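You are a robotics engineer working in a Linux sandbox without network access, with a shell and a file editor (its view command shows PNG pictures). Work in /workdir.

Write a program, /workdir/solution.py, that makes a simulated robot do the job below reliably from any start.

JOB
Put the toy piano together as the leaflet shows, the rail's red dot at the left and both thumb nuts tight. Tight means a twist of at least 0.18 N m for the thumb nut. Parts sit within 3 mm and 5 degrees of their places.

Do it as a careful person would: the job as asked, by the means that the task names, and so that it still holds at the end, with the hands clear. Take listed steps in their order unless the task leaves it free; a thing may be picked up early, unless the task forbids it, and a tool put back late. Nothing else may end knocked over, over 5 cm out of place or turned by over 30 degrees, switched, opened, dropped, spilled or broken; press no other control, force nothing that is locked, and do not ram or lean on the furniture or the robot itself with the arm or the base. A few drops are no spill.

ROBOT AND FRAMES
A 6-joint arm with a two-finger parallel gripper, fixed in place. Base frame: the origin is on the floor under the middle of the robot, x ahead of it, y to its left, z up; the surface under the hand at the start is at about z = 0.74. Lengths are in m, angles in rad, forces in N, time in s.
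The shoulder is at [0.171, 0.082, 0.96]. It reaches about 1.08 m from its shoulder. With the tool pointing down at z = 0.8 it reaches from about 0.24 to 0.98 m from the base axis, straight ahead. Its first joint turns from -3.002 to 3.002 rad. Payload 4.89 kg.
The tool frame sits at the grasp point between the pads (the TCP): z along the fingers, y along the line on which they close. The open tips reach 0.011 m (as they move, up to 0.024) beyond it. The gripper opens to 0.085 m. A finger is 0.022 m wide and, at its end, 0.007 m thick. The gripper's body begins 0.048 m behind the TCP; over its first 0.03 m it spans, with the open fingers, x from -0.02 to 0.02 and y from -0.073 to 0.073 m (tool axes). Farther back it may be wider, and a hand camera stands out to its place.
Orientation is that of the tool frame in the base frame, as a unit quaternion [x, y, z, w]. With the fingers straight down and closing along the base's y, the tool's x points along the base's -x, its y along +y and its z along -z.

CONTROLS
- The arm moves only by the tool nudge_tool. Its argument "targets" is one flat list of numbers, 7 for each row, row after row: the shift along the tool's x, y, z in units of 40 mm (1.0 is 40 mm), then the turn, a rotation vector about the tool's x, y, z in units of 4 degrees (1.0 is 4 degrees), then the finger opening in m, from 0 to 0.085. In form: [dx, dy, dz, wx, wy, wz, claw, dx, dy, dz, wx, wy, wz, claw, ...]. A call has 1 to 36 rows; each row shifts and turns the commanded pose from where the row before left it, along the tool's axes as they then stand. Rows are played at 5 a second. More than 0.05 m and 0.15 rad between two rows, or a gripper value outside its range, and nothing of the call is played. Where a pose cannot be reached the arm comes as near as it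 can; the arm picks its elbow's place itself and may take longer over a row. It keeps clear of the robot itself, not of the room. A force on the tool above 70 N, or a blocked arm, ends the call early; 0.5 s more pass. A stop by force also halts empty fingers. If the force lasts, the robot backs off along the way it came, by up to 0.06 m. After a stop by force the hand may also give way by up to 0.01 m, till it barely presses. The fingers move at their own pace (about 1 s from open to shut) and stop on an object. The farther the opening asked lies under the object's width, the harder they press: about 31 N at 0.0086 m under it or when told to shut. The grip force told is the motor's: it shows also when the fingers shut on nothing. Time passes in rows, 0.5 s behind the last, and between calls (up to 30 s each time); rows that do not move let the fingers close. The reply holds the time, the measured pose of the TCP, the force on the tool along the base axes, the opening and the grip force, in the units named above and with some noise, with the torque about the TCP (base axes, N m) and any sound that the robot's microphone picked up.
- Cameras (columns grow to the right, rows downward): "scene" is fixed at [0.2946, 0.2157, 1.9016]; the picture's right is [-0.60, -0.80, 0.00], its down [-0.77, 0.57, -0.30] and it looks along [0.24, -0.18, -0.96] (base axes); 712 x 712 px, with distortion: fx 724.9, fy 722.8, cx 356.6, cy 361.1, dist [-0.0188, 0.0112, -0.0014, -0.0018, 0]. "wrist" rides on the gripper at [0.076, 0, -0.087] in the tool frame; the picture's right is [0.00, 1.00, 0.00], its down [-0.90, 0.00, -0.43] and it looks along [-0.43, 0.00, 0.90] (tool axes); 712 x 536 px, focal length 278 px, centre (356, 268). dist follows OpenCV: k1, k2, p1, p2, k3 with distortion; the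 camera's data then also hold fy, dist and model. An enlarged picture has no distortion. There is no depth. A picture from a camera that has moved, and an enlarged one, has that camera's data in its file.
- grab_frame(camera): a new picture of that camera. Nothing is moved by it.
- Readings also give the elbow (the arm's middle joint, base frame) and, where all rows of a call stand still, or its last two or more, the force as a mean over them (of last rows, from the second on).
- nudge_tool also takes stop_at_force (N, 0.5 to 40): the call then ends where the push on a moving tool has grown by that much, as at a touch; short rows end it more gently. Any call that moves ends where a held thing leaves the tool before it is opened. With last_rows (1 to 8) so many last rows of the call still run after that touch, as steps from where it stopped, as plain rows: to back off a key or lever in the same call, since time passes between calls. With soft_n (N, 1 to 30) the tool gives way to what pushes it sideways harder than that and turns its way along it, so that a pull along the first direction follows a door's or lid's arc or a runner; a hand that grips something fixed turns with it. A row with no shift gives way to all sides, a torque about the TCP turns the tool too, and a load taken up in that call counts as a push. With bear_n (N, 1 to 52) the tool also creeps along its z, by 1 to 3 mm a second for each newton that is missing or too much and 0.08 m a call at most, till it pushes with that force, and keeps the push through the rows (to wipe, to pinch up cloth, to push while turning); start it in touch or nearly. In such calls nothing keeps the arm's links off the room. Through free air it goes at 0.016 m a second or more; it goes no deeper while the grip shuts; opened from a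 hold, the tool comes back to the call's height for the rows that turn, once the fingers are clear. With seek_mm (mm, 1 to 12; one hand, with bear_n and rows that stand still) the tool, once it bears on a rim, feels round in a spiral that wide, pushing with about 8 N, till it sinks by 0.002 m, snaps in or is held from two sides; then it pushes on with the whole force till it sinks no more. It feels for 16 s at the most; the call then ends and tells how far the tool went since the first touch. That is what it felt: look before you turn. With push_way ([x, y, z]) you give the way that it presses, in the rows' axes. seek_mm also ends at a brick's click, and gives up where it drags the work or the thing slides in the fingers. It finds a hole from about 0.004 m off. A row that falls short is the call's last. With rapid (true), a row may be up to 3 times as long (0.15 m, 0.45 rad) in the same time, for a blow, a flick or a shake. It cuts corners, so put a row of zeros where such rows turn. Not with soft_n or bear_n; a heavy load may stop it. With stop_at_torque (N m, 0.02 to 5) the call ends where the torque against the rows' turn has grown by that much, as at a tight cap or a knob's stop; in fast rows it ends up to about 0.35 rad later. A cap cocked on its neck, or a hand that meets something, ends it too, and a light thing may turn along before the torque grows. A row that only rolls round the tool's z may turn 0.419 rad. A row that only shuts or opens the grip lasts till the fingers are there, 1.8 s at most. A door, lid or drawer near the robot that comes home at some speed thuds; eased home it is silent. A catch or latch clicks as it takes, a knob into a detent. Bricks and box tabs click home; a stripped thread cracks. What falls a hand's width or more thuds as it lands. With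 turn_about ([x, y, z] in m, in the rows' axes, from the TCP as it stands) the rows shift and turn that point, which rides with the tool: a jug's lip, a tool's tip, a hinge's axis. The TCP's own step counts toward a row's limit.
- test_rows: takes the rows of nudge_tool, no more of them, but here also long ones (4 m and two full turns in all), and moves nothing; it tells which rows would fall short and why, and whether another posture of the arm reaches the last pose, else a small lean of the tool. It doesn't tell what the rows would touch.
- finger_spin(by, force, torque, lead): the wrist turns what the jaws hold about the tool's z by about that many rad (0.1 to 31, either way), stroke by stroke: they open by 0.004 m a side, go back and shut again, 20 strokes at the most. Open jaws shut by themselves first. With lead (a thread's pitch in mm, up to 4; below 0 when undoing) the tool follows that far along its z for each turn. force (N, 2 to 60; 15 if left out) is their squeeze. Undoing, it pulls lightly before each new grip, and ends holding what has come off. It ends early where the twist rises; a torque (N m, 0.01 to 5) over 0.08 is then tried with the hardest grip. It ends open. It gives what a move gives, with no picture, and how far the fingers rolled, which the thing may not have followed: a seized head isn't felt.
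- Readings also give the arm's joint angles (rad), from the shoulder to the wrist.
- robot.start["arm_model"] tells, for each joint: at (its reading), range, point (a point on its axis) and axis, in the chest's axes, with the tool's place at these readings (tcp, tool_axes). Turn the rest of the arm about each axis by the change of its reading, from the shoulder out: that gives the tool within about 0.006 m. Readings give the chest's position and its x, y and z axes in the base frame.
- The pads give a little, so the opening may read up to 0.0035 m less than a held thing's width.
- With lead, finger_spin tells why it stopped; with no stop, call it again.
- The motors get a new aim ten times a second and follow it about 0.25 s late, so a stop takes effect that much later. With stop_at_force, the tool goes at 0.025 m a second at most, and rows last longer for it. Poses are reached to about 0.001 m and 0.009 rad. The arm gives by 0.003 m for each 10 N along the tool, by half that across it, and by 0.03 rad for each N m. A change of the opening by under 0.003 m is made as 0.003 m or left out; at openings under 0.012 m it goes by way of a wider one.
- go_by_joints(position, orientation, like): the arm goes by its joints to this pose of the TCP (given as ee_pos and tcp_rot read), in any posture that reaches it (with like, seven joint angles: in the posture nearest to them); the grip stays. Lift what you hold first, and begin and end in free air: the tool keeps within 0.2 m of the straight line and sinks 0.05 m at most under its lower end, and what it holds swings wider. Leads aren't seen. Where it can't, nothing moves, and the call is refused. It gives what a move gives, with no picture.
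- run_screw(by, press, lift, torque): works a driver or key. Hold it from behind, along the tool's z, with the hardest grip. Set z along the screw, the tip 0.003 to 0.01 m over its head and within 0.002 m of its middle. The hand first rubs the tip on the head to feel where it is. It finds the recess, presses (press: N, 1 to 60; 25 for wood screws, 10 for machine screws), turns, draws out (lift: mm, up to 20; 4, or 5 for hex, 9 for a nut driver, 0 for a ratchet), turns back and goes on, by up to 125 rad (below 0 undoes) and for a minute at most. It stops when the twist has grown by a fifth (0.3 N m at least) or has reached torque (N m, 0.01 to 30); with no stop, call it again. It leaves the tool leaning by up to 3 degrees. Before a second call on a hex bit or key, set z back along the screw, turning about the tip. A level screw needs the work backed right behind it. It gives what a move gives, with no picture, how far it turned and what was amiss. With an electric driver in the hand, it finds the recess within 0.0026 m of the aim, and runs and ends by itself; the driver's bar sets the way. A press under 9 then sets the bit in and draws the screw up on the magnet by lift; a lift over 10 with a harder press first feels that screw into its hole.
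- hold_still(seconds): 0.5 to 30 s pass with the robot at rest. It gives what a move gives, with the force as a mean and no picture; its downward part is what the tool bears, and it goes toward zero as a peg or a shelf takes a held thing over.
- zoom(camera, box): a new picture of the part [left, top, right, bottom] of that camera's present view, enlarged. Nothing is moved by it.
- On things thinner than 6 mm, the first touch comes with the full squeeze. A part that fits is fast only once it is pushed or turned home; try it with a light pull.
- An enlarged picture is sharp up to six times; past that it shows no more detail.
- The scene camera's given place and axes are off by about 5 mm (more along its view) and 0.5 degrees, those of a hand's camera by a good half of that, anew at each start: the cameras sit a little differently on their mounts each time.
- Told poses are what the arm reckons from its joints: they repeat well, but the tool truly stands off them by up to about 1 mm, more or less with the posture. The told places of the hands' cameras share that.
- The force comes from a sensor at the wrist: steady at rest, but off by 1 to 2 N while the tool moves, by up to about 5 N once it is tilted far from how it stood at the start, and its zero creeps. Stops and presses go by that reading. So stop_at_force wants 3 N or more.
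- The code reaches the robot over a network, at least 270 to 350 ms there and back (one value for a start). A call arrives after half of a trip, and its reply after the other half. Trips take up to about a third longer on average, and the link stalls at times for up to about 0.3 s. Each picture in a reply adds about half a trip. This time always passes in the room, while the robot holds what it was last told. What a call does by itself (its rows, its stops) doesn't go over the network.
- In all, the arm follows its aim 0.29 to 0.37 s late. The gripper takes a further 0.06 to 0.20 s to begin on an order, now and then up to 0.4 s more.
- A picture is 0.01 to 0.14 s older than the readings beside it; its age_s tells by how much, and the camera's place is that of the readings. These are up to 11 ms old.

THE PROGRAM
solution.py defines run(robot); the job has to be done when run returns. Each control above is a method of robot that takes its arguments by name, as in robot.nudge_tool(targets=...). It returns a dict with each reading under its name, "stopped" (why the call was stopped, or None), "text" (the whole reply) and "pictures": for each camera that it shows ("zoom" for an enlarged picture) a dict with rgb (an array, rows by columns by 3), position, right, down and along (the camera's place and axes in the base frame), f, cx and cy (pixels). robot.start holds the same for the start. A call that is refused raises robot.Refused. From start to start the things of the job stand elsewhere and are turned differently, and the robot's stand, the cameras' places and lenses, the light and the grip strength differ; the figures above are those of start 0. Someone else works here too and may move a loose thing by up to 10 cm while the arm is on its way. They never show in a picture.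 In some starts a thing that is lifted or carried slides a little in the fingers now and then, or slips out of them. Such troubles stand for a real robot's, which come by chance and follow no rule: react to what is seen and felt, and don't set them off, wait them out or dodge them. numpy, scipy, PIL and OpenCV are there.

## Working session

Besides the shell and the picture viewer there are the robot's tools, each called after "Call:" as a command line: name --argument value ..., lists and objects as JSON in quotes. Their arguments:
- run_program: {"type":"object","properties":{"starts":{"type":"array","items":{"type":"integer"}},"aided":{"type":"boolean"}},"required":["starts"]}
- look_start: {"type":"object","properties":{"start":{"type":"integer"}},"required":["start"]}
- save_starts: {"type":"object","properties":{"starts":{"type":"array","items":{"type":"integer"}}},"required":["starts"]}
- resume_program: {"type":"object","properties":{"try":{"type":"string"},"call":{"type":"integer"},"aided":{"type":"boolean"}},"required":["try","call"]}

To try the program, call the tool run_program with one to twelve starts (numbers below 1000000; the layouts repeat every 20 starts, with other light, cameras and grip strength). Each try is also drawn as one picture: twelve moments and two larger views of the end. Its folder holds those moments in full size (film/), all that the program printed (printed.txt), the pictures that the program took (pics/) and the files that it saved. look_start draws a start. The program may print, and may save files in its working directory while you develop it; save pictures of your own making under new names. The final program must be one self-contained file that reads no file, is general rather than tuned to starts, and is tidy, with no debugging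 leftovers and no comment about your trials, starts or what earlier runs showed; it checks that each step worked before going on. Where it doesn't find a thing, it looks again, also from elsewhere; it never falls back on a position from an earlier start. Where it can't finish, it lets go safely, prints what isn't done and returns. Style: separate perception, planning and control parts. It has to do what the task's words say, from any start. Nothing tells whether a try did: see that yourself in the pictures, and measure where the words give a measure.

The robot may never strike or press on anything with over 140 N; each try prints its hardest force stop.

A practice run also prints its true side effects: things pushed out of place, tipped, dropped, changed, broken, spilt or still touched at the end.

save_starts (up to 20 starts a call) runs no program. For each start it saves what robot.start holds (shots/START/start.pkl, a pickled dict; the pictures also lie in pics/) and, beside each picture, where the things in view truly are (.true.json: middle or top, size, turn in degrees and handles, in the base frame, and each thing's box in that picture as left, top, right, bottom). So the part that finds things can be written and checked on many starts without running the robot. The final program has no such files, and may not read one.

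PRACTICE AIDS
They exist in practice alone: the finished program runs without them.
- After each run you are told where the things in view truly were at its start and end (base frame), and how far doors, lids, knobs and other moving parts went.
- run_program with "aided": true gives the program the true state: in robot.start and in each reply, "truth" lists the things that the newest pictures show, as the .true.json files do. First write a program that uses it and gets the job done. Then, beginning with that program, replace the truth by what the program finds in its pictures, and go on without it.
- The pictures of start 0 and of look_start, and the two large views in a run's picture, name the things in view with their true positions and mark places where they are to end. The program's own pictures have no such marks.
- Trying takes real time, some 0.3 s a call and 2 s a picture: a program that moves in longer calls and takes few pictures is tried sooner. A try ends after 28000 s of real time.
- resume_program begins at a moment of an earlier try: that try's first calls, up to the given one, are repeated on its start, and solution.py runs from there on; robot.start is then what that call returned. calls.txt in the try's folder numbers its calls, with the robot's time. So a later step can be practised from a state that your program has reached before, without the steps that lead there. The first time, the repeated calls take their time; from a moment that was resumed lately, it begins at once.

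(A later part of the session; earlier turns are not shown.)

```bash
cd /workdir; python3 -c "
import pickle, json
for i in range(20):
    for t in json.load(open(f'shots/{i}/pics/000_scene.true.json'))['things']:
        if t['tilt']!=0 or set(t)-{'name','centre','size','yaw','tilt','foot_top_z','box'}: print(i,t)
"
mkdir -p dev; cat > dev/basic.py <<'E'
import numpy as np
from scipy.spatial.transform import Rotation as Rot

def down(yaw, pitch=0.0):
    """tool straight down, camera side (tool +x) opposite to yaw direction."""
    R = Rot.from_euler('z', yaw) * Rot.from_quat([0,1,0,0])
    return R * Rot.from_euler('y', pitch)

class Arm:
    def __init__(s, robot):
        s.r=robot; s.last=robot.start
        s.p=np.array(robot.start['ee_pos']); s.R=Rot.from_quat(robot.start['tcp_rot']); s.claw=0.085
    def rows(s,p,R,claw,step=0.04,astep=0.13):
        d=np.linalg.norm(p-s.p); rv=(s.R.inv()*R).as_rotvec()
        n=int(max(1,np.ceil(d/step),np.ceil(np.linalg.norm(rv)/astep)))
        out=[];Rc=s.R
        for i in range(n):
            out+= list(Rc.inv().apply((p-s.p)/n)/0.04)+list(np.degrees(rv/n)/4)+[claw]
            Rc=Rc*Rot.from_rotvec(rv/n)
        return out
    def move(s,p,R=None,claw=None,**kw):
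        p=np.array(p,float); R=s.R if R is None else R; claw=s.claw if claw is None else claw
        rows=s.rows(p,R,claw)
        for k in range(0,len(rows),7*36):
            s.last=s.r.nudge_tool(targets=[float(x) for x in rows[k:k+7*36]],**kw)
        s.p=p;s.R=R;s.claw=claw
        print('move',np.round(p,4),s.last['ee_pos'],s.last['stopped'],list(s.last['pictures']))
        return s.last
E
cat dev/basic.py > solution.py; cat >> solution.py <<'E'
def run(robot):
    a=Arm(robot)
    print(robot.start['truth'])
    r=robot.zoom(camera='scene',box=[235,60,415,240]); print(r['text']); print({k:{a:b for a,b in v.items() if a!='rgb'} for k,v in r['pictures'].items()})
    r=robot.zoom(camera='scene',box=[330,0,510,180])
    r=robot.zoom(camera='scene',box=[300,120,480,300])
    r=robot.zoom(camera='scene',box=[220,240,430,450])
    r=a.move([0.70,-0.2,1.0],down(0,-0.8)); print(r['text'])
    r=robot.grab_frame(camera='wrist'); print(r['text'])
    r=robot.zoom(camera='wrist',box=[178,0,534,268]); print({k:{a:(b if a!='rgb' else b.shape) for a,b in v.items()} for k,v in r['pictures'].items()})
    r=a.move([0.60,0.025,0.95],down(0)); print(r['text'])
    r=robot.grab_frame(camera='wrist')
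    r=robot.zoom(camera='wrist',box=[178,50,534,318])
    print(r['truth'])
E
```

```text
3 {'name': 'twin-notched piano key', 'centre': [0.496, 0.238, 0.758], 'size': [0.022, 0.12, 0.017], 'yaw': -85.0, 'tilt': 9, 'foot_top_z': [0.74, 0.776], 'box': [247, 303, 262, 370]}
3 {'name': 'plain piano key', 'centre': [0.487, -0.342, 0.757], 'size': [0.022, 0.12, 0.017], 'yaw': -97.0, 'tilt': 8, 'foot_top_z': [0.74, 0.774], 'box': [558, 355, 589, 423]}
4 {'name': 'sharp piano key', 'centre': [0.142, -0.685, 0.762], 'size': [0.011, 0.076, 0.028], 'yaw': 38.0, 'tilt': 12, 'foot_top_z': [0.74, 0.784], 'box': [542, 359, 561, 401]}
6 {'name': 'sharp piano key', 'centre': [0.125, -0.606, 0.759], 'size': [0.011, 0.076, 0.028], 'yaw': 37.0, 'tilt': 8, 'foot_top_z': [0.74, 0.779], 'box': [334, 432, 377, 458]}
7 {'name': 'twin-notched piano key', 'centre': [0.688, -0.194, 0.755], 'size': [0.022, 0.12, 0.017], 'yaw': -126.0, 'tilt': 7, 'foot_top_z': [0.74, 0.771], 'box': [202, 466, 244, 527]}
7 {'name': 'sharp piano key', 'centre': [0.786, -0.1, 0.745], 'size': [0.011, 0.076, 0.028], 'yaw': -56.0, 'tilt': 90, 'foot_top_z': [0.74, 0.751], 'box': [128, 511, 172, 544]}
8 {'name': 'right-notched piano key', 'centre': [0.332, -0.466, 0.75], 'size': [0.022, 0.12, 0.017], 'yaw': 40.0, 'tilt': 90, 'foot_top_z': [0.734, 0.765], 'box': [375, 444, 445, 476]}
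8 {'name': 'sharp piano key', 'centre': [0.781, -0.2, 0.745], 'size': [0.011, 0.076, 0.028], 'yaw': 68.0, 'tilt': 90, 'foot_top_z': [0.74, 0.751], 'box': [90, 484, 118, 532]}
8 {'name': 'sharp piano key', 'centre': [0.068, -0.758, 0.762], 'size': [0.011, 0.076, 0.028], 'yaw': 28.0, 'tilt': 12, 'foot_top_z': [0.74, 0.783], 'box': [595, 342, 612, 386]}
10 {'name': 'sharp piano key', 'centre': [0.459, 0.359, 0.759], 'size': [0.011, 0.076, 0.028], 'yaw': 119.0, 'tilt': 8, 'foot_top_z': [0.74, 0.777], 'box': [164, 570, 211, 588]}
12 {'name': 'twin-notched piano key', 'centre': [0.15, -0.632, 0.754], 'size': [0.022, 0.12, 0.017], 'yaw': 45.0, 'tilt': 5, 'foot_top_z': [0.74, 0.768], 'box': [448, 465, 483, 505]}
12 {'name': 'left-notched piano key', 'centre': [0.279, -0.555, 0.757], 'size': [0.022, 0.12, 0.017], 'yaw': -141.0, 'tilt': 8, 'foot_top_z': [0.74, 0.774], 'box': [366, 399, 424, 459]}
12 {'name': 'sharp piano key', 'centre': [0.649, -0.147, 0.759], 'size': [0.011, 0.076, 0.028], 'yaw': 59.0, 'tilt': 8, 'foot_top_z': [0.74, 0.778], 'box': [122, 233, 147, 277]}
15 {'name': 'left-notched piano key', 'centre': [0.576, -0.186, 0.757], 'size': [0.022, 0.12, 0.017], 'yaw': -117.0, 'tilt': 8, 'foot_top_z': [0.74, 0.774], 'box': [149, 249, 180, 310]}
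15 {'name': 'sharp piano key', 'centre': [0.019, -0.72, 0.745], 'size': [0.011, 0.076, 0.028], 'yaw': -142.0, 'tilt': 90, 'foot_top_z': [0.74, 0.751], 'box': [482, 485, 524, 517]}
16 {'name': 'right-notched piano key', 'centre': [0.434, -0.367, 0.75], 'size': [0.022, 0.12, 0.017], 'yaw': 50.0, 'tilt': 90, 'foot_top_z': [0.734, 0.765], 'box': [309, 411, 346, 424]}
16 {'name': 'sharp piano key', 'centre': [0.738, -0.074, 0.745], 'size': [0.011, 0.076, 0.028], 'yaw': -77.0, 'tilt': 90, 'foot_top_z': [0.74, 0.751], 'box': [88, 376, 134, 396]}
18 {'name': 'sharp piano key', 'centre': [0.713, -0.096, 0.759], 'size': [0.011, 0.076, 0.028], 'yaw': 86.0, 'tilt': 9, 'foot_top_z': [0.74, 0.778], 'box': [146, 538, 192, 563]}
```

Call:
run_program --starts '[0]' --aided true

```text
start 0: the program ran to its end; ended at 9 s after 10 calls; force stops 0; side effects: none; picture: runs/002_start0/film.png
truly, at the start (base frame, m): toy piano case middle [0.629, 0.025, 0.819], turned -90.0 degrees; right-notched piano key middle [0.565, -0.194, 0.757], turned -88.0 degrees; twin-notched piano key middle [0.563, 0.19, 0.757], turned -92.0 degrees; left-notched piano key middle [0.562, 0.348, 0.757], turned -88.0 degrees; right-notched piano key middle [0.563, 0.243, 0.757], turned -92.0 degrees; twin-notched piano key middle [0.566, -0.3, 0.757], turned -88.0 degrees; twin-notched piano key middle [0.562, 0.296, 0.757], turned -92.0 degrees; left-notched piano key middle [0.565, -0.141, 0.757], turned -88.0 degrees; plain piano key middle [0.565, -0.246, 0.757], turned -92.0 degrees; sharp piano key middle [0.395, 0.413, 0.754], turned 124.0 degrees; sharp piano key middle [0.588, 0.41, 0.763], turned 94.0 degrees; sharp piano key middle [0.562, 0.471, 0.763], turned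 -89.0 degrees; sharp piano key middle [0.389, -0.266, 0.754], turned -145.0 degrees; sharp piano key middle [0.531, -0.4, 0.763], turned -77.0 degrees; key rail middle [0.689, -0.303, 0.756], turned -84.0 degrees; music rest middle [0.678, 0.265, 0.787], turned -90.0 degrees
truly, at the end (base frame, m): toy piano case middle [0.629, 0.025, 0.819], turned -90.0 degrees; right-notched piano key middle [0.565, -0.194, 0.757], turned -88.0 degrees; twin-notched piano key middle [0.563, 0.19, 0.757], turned -92.0 degrees; left-notched piano key middle [0.562, 0.348, 0.757], turned -88.0 degrees; right-notched piano key middle [0.563, 0.243, 0.757], turned -92.0 degrees; twin-notched piano key middle [0.566, -0.3, 0.757], turned -88.0 degrees; twin-notched piano key middle [0.562, 0.296, 0.757], turned -92.0 degrees; left-notched piano key middle [0.565, -0.141, 0.757], turned -88.0 degrees; plain piano key middle [0.565, -0.246, 0.757], turned -92.0 degrees; sharp piano key middle [0.395, 0.413, 0.754], turned 124.0 degrees; sharp piano key middle [0.588, 0.41, 0.763], turned 94.0 degrees; sharp piano key middle [0.562, 0.471, 0.763], turned -89.0 degrees; sharp piano key middle [0.531, -0.4, 0.763], turned -77.0 degrees; key rail middle [0.689, -0.303, 0.756], turned -84.0 degrees; music rest middle [0.678, 0.265, 0.787], turned -90.0 degrees; thumb nut middle [0.734, 0.277, 0.756], turned 9.0 degrees
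tion: [-0.0001, -0.0001, 0.9602]
chest axes: [[1.0, 0.0001, 0.0], [-0.0001, 1.0, 0.0], [0.0, 0.0, 1.0]]
[{'name': 'toy piano case', 'centre': [0.629, 0.025, 0.819], 'size': [0.246, 0.208, 0.14], 'yaw': -90.0, 'tilt': 0, 'foot_top_z': [0.749, 0.889]}, {'name': 'right-notched piano key', 'centre': [0.565, -0.194, 0.757], 'size': [0.022, 0.12, 0.017], 'yaw': -88.0, 'tilt': 0, 'foot_top_z': [0.749, 0.766]}, {'name': 'twin-notched piano key', 'centre': [0.563, 0.19, 0.757], 'size': [0.022, 0.12, 0.017], 'yaw': -92.0, 'tilt': 0, 'foot_top_z': [0.749, 0.766]}, {'name': 'left-notched piano key', 'centre': [0.562, 0.348, 0.757], 'size': [0.022, 0.12, 0.017], 'yaw': -88.0, 'tilt': 0, 'foot_top_z': [0.749, 0.766]}, {'name': 'right-notched piano key', 'centre': [0.563, 0.243, 0.757], 'size': [0.022, 0.12, 0.017], 'yaw': -92.0, 'tilt': 0, 'foot_top_z': [0.749, 0.766]}, {'name': 'twin-notched piano key', 'centre': [0.566, -0.3, 0.757], 'size': [0.022, 0.12, 0.017], 'yaw': -88.0, 'tilt': 0, 'foot_top_z': [0.749, 0.766]}, {'name': 'twin-notched piano key', 'centre': [0.562, 0.296, 0.757], 'size': [0.022, 0.12, 0.017], 'yaw': -92.0, 'tilt': 0, 'foot_top_z': [0.749, 0.766]}, {'name': 'left-notched piano key', 'centre': [0.565, -0.141, 0.757], 'size': [0.022, 0.12, 0.017], 'yaw': -88.0, 'tilt': 0, 'foot_top_z': [0.749, 0.766]}, {'name': 'plain piano key', 'centre': [0.565, -0.246, 0.757], 'size': [0.022, 0.12, 0.017], 'yaw': -92.0, 'tilt': 0, 'foot_top_z': [0.749, 0.766]}, {'name': 'sharp piano key', 'centre': [0.395, 0.413, 0.754], 'size': [0.011, 0.076, 0.028], 'yaw': 124.0, 'tilt': 0, 'foot_top_z': [0.74, 0.768]}, {'name': 'sharp piano key', 'centre': [0.588, 0.41, 0.763], 'size': [0.011, 0.076, 0.028], 'yaw': 94.0, 'tilt': 0, 'foot_top_z': [0.749, 0.777]}, {'name': 'sharp piano key', 'centre':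 [0.562, 0.471, 0.763], 'size': [0.011, 0.076, 0.028], 'yaw': -89.0, 'tilt': 0, 'foot_top_z': [0.749, 0.777]}, {'name': 'sharp piano key', 'centre': [0.389, -0.266, 0.754], 'size': [0.011, 0.076, 0.028], 'yaw': -145.0, 'tilt': 0, 'foot_top_z': [0.74, 0.768]}, {'name': 'sharp piano key', 'centre': [0.531, -0.4, 0.763], 'size': [0.011, 0.076, 0.028], 'yaw': -77.0, 'tilt': 0, 'foot_top_z': [0.749, 0.777]}, {'name': 'key rail', 'centre': [0.689, -0.303, 0.756], 'size': [0.238, 0.026, 0.014], 'yaw': -84.0, 'tilt': 0, 'foot_top_z': [0.749, 0.763]}, {'name': 'music rest', 'centre': [0.678, 0.265, 0.787], 'size': [0.11, 0.006, 0.076], 'yaw': -90.0, 'tilt': 0, 'foot_top_z': [0.749, 0.825]}]
```

```bash
cd /workdir/runs/002_start0; ls . pics film; cat calls.txt; cut -c1-600 printed.txt | tail -n +2 | head -90
```

```text
.:
calls.txt
film
film.png
pics
printed.txt
solution.py

film:
00_0s.png
01_0s.png
02_0s.png
03_8s.png
04_8s.png
05_8s.png
06_8s.png
07_8s.png
08_8s.png
09_9s.png
10_9s.png
11_9s.png

pics:
000_scene.json
000_scene.png
000_wrist.json
000_wrist.png
001_zoom.json
001_zoom.png
002_zoom.json
002_zoom.png
003_zoom.json
003_zoom.png
004_zoom.json
004_zoom.png
006_wrist.json
006_wrist.png
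007_zoom.json
007_zoom.png
010_wrist.json
010_wrist.png
011_zoom.json
011_zoom.png
1 0.2 s zoom
2 0.7 s zoom
3 1.2 s zoom
4 1.7 s zoom
5 4.1 s nudge_tool
6 4.4 s grab_frame
7 5.0 s zoom
8 7.7 s nudge_tool
9 8.0 s grab_frame
10 8.5 s zoom
3.93 times; it has an f, cx and cy of its own
{'zoom': {'position': array([0.2946, 0.2157, 1.9016]), 'right': array([-0.5958, -0.8031,  0.    ]), 'down': array([-0.7673,  0.5692, -0.2953]), 'along': array([ 0.2372, -0.176 , -0.9554]), 'f': 2850.0, 'cx': 479.3, 'cy': 1189.1, 'age_s': 0.128}}
move [ 0.7 -0.2  1. ] [0.7005, -0.2, 1.0003] None []
time: 4.1
ee_pos: [0.7005, -0.2, 1.0003]
tcp_rot: [0.0, 0.922, -0.001, 0.387]
force: [3.0, 1.1, -0.2]
torque: [-0.12, 0.25, -0.1]
grip_width: 0.0851
finger_force: 0.0
joint angles: [-0.67, 0.284, 0.0, 2.014, 2.974, 1.112, -0.506]
elbow: [0.1581, -0.0689, 1.368]
joints allow a turn about the tool's z of: [3.491, -2.443]
chest position: [0.0, -0.0002, 0.9602]
chest axes: [[1.0, 0.0, -0.0001], [0.0, 1.0, 0.0], [0.0001, 0.0, 1.0]]
taken
{'zoom': {'position': array([ 0.5845, -0.1995,  1.006 ]), 'right': array([-6.e-04,  1.e+00,  2.e-03]), 'down': array([ 0.3186, -0.0017,  0.9479]), 'along': array([ 0.9479,  0.0013, -0.3186]), 'f': 555.9, 'cx': 356.0, 'cy': 536.0, 'age_s': 0.127, 'rgb': (536, 712, 3)}}
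move [0.6   0.025 0.95 ] [0.5991, 0.0247, 0.9498] None []
time: 7.7
ee_pos: [0.5991, 0.0247, 0.9498]
tcp_rot: [0.001, 1.0, 0.0, 0.0]
force: [0.0, -0.3, -0.2]
torque: [0.05, -0.01, -0.01]
grip_width: 0.0851
finger_force: 0.2
joint angles: [-0.206, 0.183, 0.0, 1.881, 2.065, 1.571, -0.202]
elbow: [0.137, -0.009, 1.3781]
joints allow a turn about the tool's z of: [3.142, -2.793]
chest position: [-0.0001, -0.0001, 0.9602]
chest axes: [[1.0, 0.0001, 0.0], [-0.0001, 1.0, 0.0], [0.0, 0.0, 1.0]]
[{'name': 'toy piano case', 'centre': [0.629, 0.025, 0.819], 'size': [0.246, 0.208, 0.14], 'yaw': -90.0, 'tilt': 0, 'foot_top_z': [0.749, 0.889]}, {'name': 'right-notched piano key', 'centre': [0.565, -0.194, 0.757], 'size': [0.022, 0.12, 0.017], 'yaw': -88.0, 'tilt': 0, 'foot_top_z': [0.749, 0.766]}, {'name': 'twin-notched piano key', 'centre': [0.563, 0.19, 0.757], 'size': [0.022, 0.12, 0.017], 'yaw': -92.0, 'tilt': 0, 'foot_top_z': [0.749, 0.766]}, {'name': 'left-notched piano key', 'centre': [0.562, 0.348, 0.757], 'size': [0.022, 0.12, 0.017], 'yaw': -88.0, 'tilt': 0, 'foot_top_z': [0.749,
```

View /workdir/runs/002_start0/film.png

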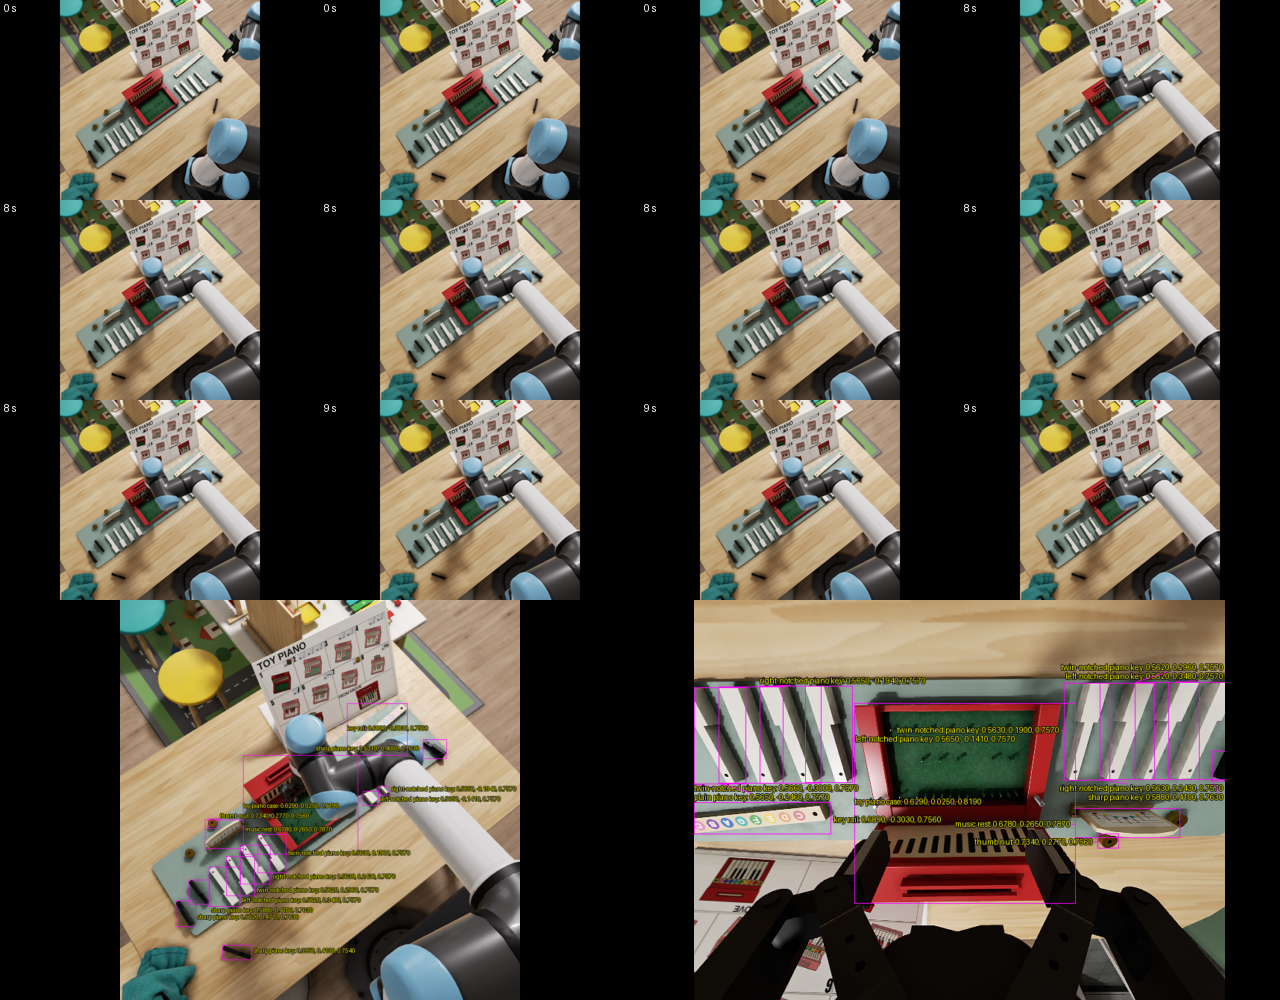

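View /workdir/runs/002_start0/pics/001_zoom.png

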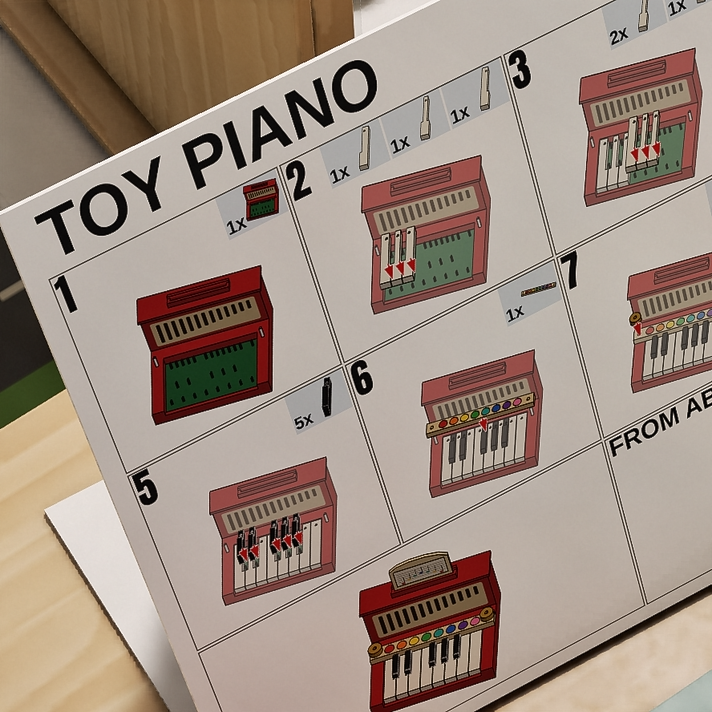

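View /workdir/runs/002_start0/pics/006_wrist.png

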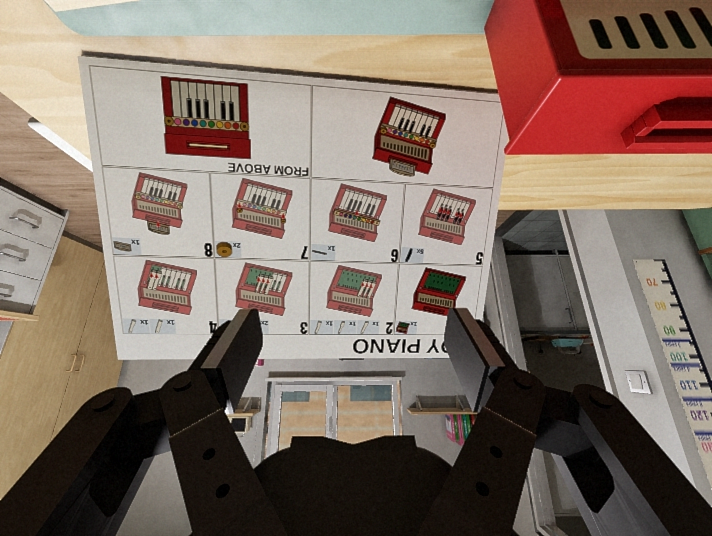

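View /workdir/runs/002_start0/pics/011_zoom.png

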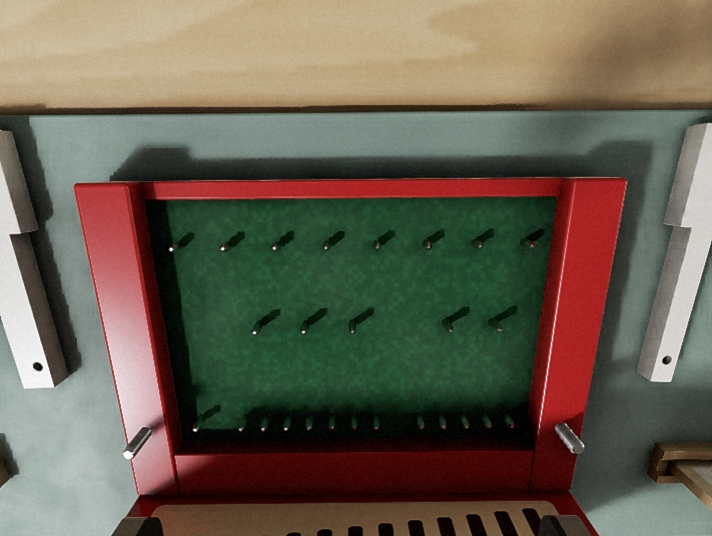

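View /workdir/runs/002_start0/pics/004_zoom.png

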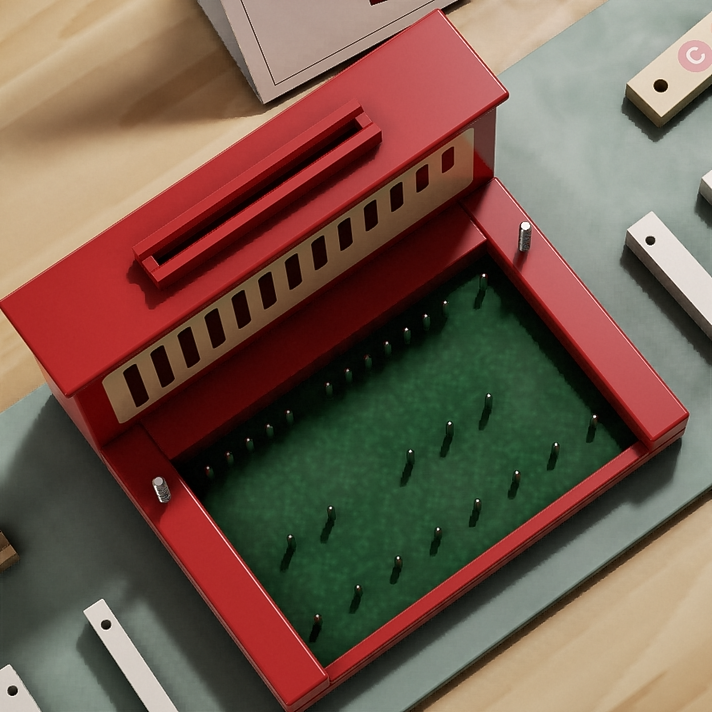

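```bash
cd /workdir; cat >> dev/basic.py <<'E'

CAM_P=np.array([0.076,0,-0.087]); CAM_A=np.array([-0.431,0,0.9023])
def proj(pic,P):
    d=np.array(P)-pic['position']; z=d@pic['along']
    return np.array([pic['cx']+pic['f']*(d@pic['right'])/z, pic['cy']+pic['f']*(d@pic['down'])/z])
def wrist_cam(r):
    R=Rot.from_quat(r['tcp_rot']);p=np.array(r['ee_pos'])
    return dict(position=p+R.apply(CAM_P),right=R.apply([0,1,0]),down=R.apply([-0.9023,0,-0.431]),along=R.apply(CAM_A),f=278.,cx=356.,cy=268.)
def zoom_at(a,P,size):
    c=wrist_cam(a.last); u=proj(c,P); z=(np.array(P)-c['position'])@c['along']
    w=min(712,max(119,278*size/z)); h=w*536/712
    l=min(max(u[0]-w/2,0),712-w); t=min(max(u[1]-h/2,0),536-h)
    return a.r.zoom(camera='wrist',box=[int(l),int(t),int(l+w),int(t+h)])
def view_pose(P,yaw,pitch,dist,off=-0.35):
    """pose whose camera sees P at dist, off rad above the picture's middle"""
    R=down(yaw,pitch)
    d=R.apply(Rot.from_euler('y',-off).apply(CAM_A))
    return np.array(P)-d*dist-R.apply(CAM_P),R
E
cat dev/basic.py > solution.py; cat >> solution.py <<'E'
def run(robot):
    a=Arm(robot)
    r=a.move([0.70,-0.2,1.0],down(0,-0.8))
    for box in ([100,250,300,350],[210,250,410,350],[300,250,500,350],[100,160,220,255],[205,165,325,255],[145,70,275,170],[340,85,470,185]):
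        robot.zoom(camera='wrist',box=box)
    # case
    for (p,yaw,pitch) in (([0.60,0.025,0.93],0,0),([0.60,0.085,0.93],0,0),([0.60,-0.035,0.93],0,0),([0.56,0.025,0.88],0,-0.5),([0.60,0.025,0.95],1.2,-0.0),([0.60,0.025,0.95],-1.2,-0.0)):
        a.move(p,down(yaw,pitch))
        zoom_at(a,[0.6,0.025,0.77],0.3)
        zoom_at(a,[0.62,0.085,0.77],0.13)
        zoom_at(a,[0.62,-0.035,0.77],0.13)
    a.move([0.70,0.025,1.0],down(0)); zoom_at(a,[0.70,0.025,0.88],0.28);zoom_at(a,[0.70,0.025,0.88],0.14)
    a.move([0.72,0.025,1.0],down(1.3)); zoom_at(a,[0.70,0.025,0.88],0.28)
    a.move([0.55,0.1,1.0],down(0))
    a.move([0.60,0.25,0.90],down(0,-0.5)); zoom_at(a,[0.678,0.265,0.78],0.2)
    a.move([0.70,0.265,0.92],down(0,0)); zoom_at(a,[0.678,0.265,0.78],0.2); zoom_at(a,[0.734,0.277,0.76],0.06)
    a.move([0.69,0.33,0.92],down(-1.3,-0.3)); zoom_at(a,[0.69,0.265,0.78],0.2); zoom_at(a,[0.734,0.277,0.76],0.06)
    a.move([0.59,0.27,0.87],down(0,0)); zoom_at(a,[0.563,0.27,0.76],0.23)
    a.move([0.58,0.44,0.87],down(0,0)); zoom_at(a,[0.575,0.44,0.76],0.15)
    a.move([0.56,0.50,0.84],down(-1.4,-0.5)); zoom_at(a,[0.562,0.471,0.76],0.12)
    a.move([0.55,0.1,1.0],down(0))
    a.move([0.59,-0.22,0.89],down(0,0)); zoom_at(a,[0.563,-0.22,0.76],0.23); zoom_at(a,[0.689,-0.303,0.76],0.28)
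    a.move([0.56,-0.33,0.84],down(1.4,-0.5)); zoom_at(a,[0.566,-0.3,0.76],0.15)
E
```

```text
(no output)
```

Call:
run_program --starts '[0]'

```text
start 0: the program ran to its end; ended at 74 s after 58 calls; force stops 0; side effects: none; picture: runs/003_start0/film.png
truly, at the start (base frame, m): toy piano case middle [0.629, 0.025, 0.819], turned -90.0 degrees; right-notched piano key middle [0.565, -0.194, 0.757], turned -88.0 degrees; twin-notched piano key middle [0.563, 0.19, 0.757], turned -92.0 degrees; left-notched piano key middle [0.562, 0.348, 0.757], turned -88.0 degrees; right-notched piano key middle [0.563, 0.243, 0.757], turned -92.0 degrees; twin-notched piano key middle [0.566, -0.3, 0.757], turned -88.0 degrees; twin-notched piano key middle [0.562, 0.296, 0.757], turned -92.0 degrees; left-notched piano key middle [0.565, -0.141, 0.757], turned -88.0 degrees; plain piano key middle [0.565, -0.246, 0.757], turned -92.0 degrees; sharp piano key middle [0.395, 0.413, 0.754], turned 124.0 degrees; sharp piano key middle [0.588, 0.41, 0.763], turned 94.0 degrees; sharp piano key middle [0.562, 0.471, 0.763], turned -89.0 degrees; sharp piano key middle [0.389, -0.266, 0.754], turned -145.0 degrees; sharp piano key middle [0.531, -0.4, 0.763], turned -77.0 degrees; key rail middle [0.689, -0.303, 0.756], turned -84.0 degrees; music rest middle [0.678, 0.265, 0.787], turned -90.0 degrees
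truly, at the end (base frame, m): toy piano case middle [0.629, 0.025, 0.819], turned -90.0 degrees; right-notched piano key middle [0.565, -0.194, 0.757], turned -88.0 degrees; twin-notched piano key middle [0.563, 0.19, 0.757], turned -92.0 degrees; left-notched piano key middle [0.562, 0.348, 0.757], turned -88.0 degrees; right-notched piano key middle [0.563, 0.243, 0.757], turned -92.0 degrees; twin-notched piano key middle [0.566, -0.3, 0.757], turned -88.0 degrees; twin-notched piano key middle [0.562, 0.296, 0.757], turned -92.0 degrees; left-notched piano key middle [0.565, -0.141, 0.757], turned -88.0 degrees; plain piano key middle [0.565, -0.246, 0.757], turned -92.0 degrees; sharp piano key middle [0.395, 0.413, 0.754], turned 124.0 degrees; sharp piano key middle [0.588, 0.41, 0.763], turned 94.0 degrees; sharp piano key middle [0.562, 0.471, 0.763], turned -89.0 degrees; sharp piano key middle [0.389, -0.266, 0.754], turned -145.0 degrees; sharp piano key middle [0.531, -0.4, 0.763], turned -77.0 degrees; key rail middle [0.689, -0.303, 0.756], turned -84.0 degrees; music rest middle [0.678, 0.265, 0.787], turned -90.0 degrees
move [ 0.7 -0.2  1. ] [0.7001, -0.2001, 1.0002] None []
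move [0.6   0.025 0.93 ] [0.5999, 0.0247, 0.9302] None []
move [0.6   0.085 0.93 ] [0.6, 0.0846, 0.9301] None []
move [ 0.6   -0.035  0.93 ] [0.6001, -0.0357, 0.9298] None []
move [0.56  0.025 0.88 ] [0.56, 0.0247, 0.88] None []
move [0.6   0.025 0.95 ] [0.6, 0.0245, 0.9496] None []
move [0.6   0.025 0.95 ] [0.5999, 0.0244, 0.9497] None []
move [0.7   0.025 1.   ] [0.7002, 0.0242, 0.9998] None []
move [0.72  0.025 1.   ] [0.7201, 0.0241, 0.9994] None []
move [0.55 0.1  1.  ] [0.5504, 0.0988, 0.9997] None []
move [0.6  0.25 0.9 ] [0.6003, 0.2489, 0.9002] None []
move [0.7   0.265 0.92 ] [0.6994, 0.2651, 0.9204] None []
move [0.69 0.33 0.92] [0.6895, 0.3295, 0.9199] None []
move [0.59 0.27 0.87] [0.5893, 0.2693, 0.8702] None []
move [0.58 0.44 0.87] [0.5806, 0.4389, 0.87] None []
move [0.56 0.5  0.84] [0.5607, 0.4985, 0.8405] None []
move [0.55 0.1  1.  ] [0.5494, 0.0991, 1.0001] None []
move [ 0.59 -0.22  0.89] [0.5892, -0.2214, 0.8899] None []
move [ 0.56 -0.33  0.84] [0.5585, -0.3303, 0.8398] None []
```

```bash
cd /workdir; ls runs/003_start0/pics/*.png | xargs -n1 basename | tr '\n' ' '; cat > dev/mont.py <<'E'
import sys
from PIL import Image, ImageDraw
import glob,os
# usage: mont.py out cols [rot] [scale=..] files...
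a=sys.argv[1:]
out=a.pop(0); cols=int(a.pop(0)); rot=False; sc=1.0
if a[0]=='rot': rot=True; a.pop(0)
if a[0].startswith('s='): sc=float(a.pop(0)[2:])
ims=[]
for f in a:
    im=Image.open(f).convert('RGB')
    if rot: im=im.rotate(180)
    if sc!=1: im=im.resize((int(im.width*sc),int(im.height*sc)),Image.LANCZOS)
    ImageDraw.Draw(im).text((3,3),os.path.basename(f)[:-4],fill=(255,0,255)); ims.append(im)
w=max(i.width for i in ims);h=max(i.height for i in ims)
m=Image.new('RGB',(w*cols,h*((len(ims)+cols-1)//cols)))
for k,i in enumerate(ims): m.paste(i,((k%cols)*w,(k//cols)*h))
m.save(out)
E
cd runs/003_start0/pics; F=($(ls *zoom.png)); python3 ../../../dev/mont.py /tmp/a.png 2 rot ${F[0]} ${F[1]} ${F[2]} ${F[4]} ${F[5]} ${F[6]}; echo ${#F[@]}
```

```text
000_scene.png 000_wrist.png 002_zoom.png 003_zoom.png 004_zoom.png 005_zoom.png 006_zoom.png 007_zoom.png 008_zoom.png 011_zoom.png 012_zoom.png 013_zoom.png 016_zoom.png 017_zoom.png 018_zoom.png 020_zoom.png 021_zoom.png 022_zoom.png 025_zoom.png 026_zoom.png 027_zoom.png 029_zoom.png 030_zoom.png 032_zoom.png 035_zoom.png 036_zoom.png 037_zoom.png 039_zoom.png 040_zoom.png 043_zoom.png 047_zoom.png 050_zoom.png 051_zoom.png 053_zoom.png 054_zoom.png 057_zoom.png 059_zoom.png 062_zoom.png 066_zoom.png 067_zoom.png 069_zoom.png 39
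```

View /tmp/a.png

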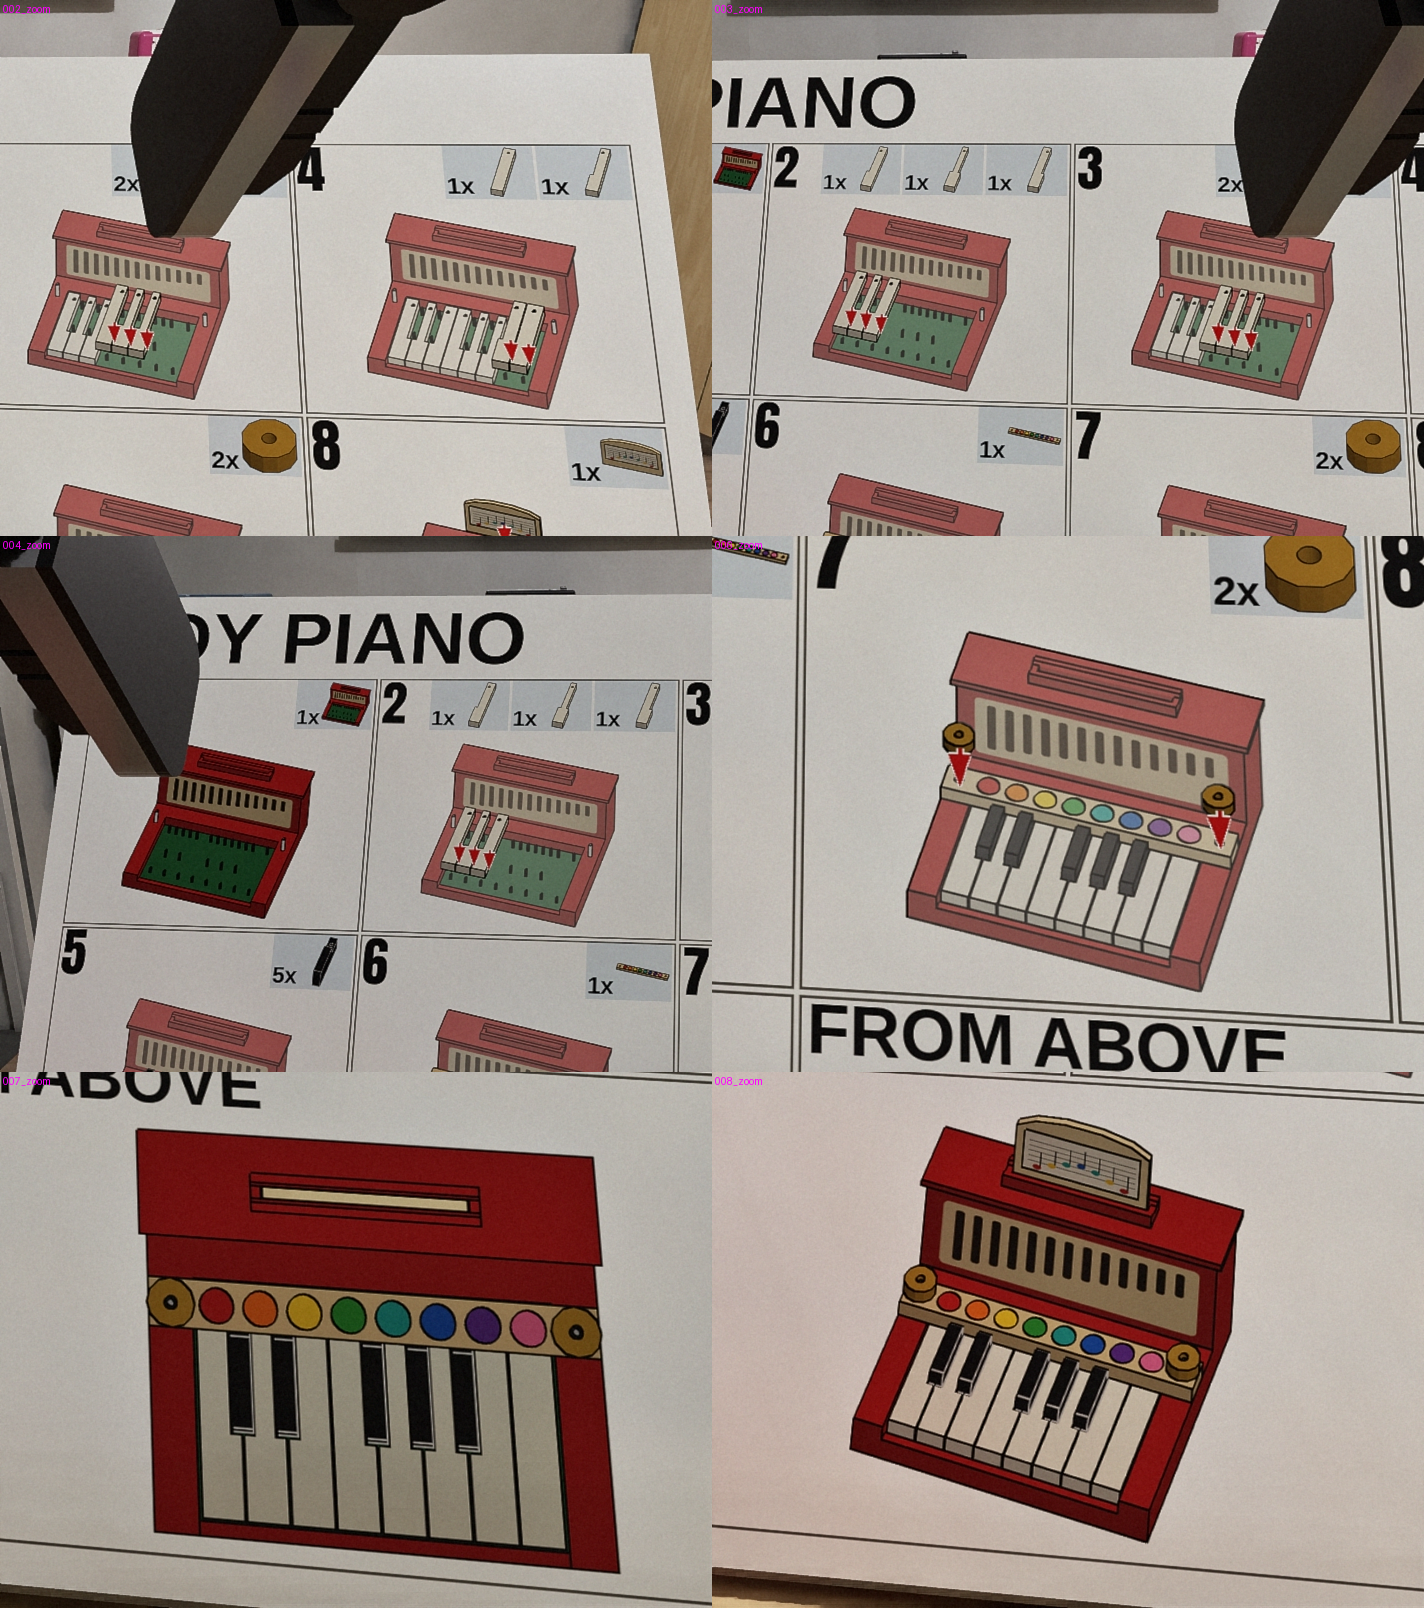

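```bash
cd /workdir/runs/003_start0/pics; python3 ../../../dev/mont.py /tmp/a.png 2 rot 012_zoom.png 013_zoom.png 025_zoom.png 026_zoom.png 029_zoom.png 040_zoom.png;  python3 ../../../dev/mont.py /tmp/b.png 2 rot 047_zoom.png 050_zoom.png 053_zoom.png 054_zoom.png 057_zoom.png 062_zoom.png
```

```text
(no output)
```

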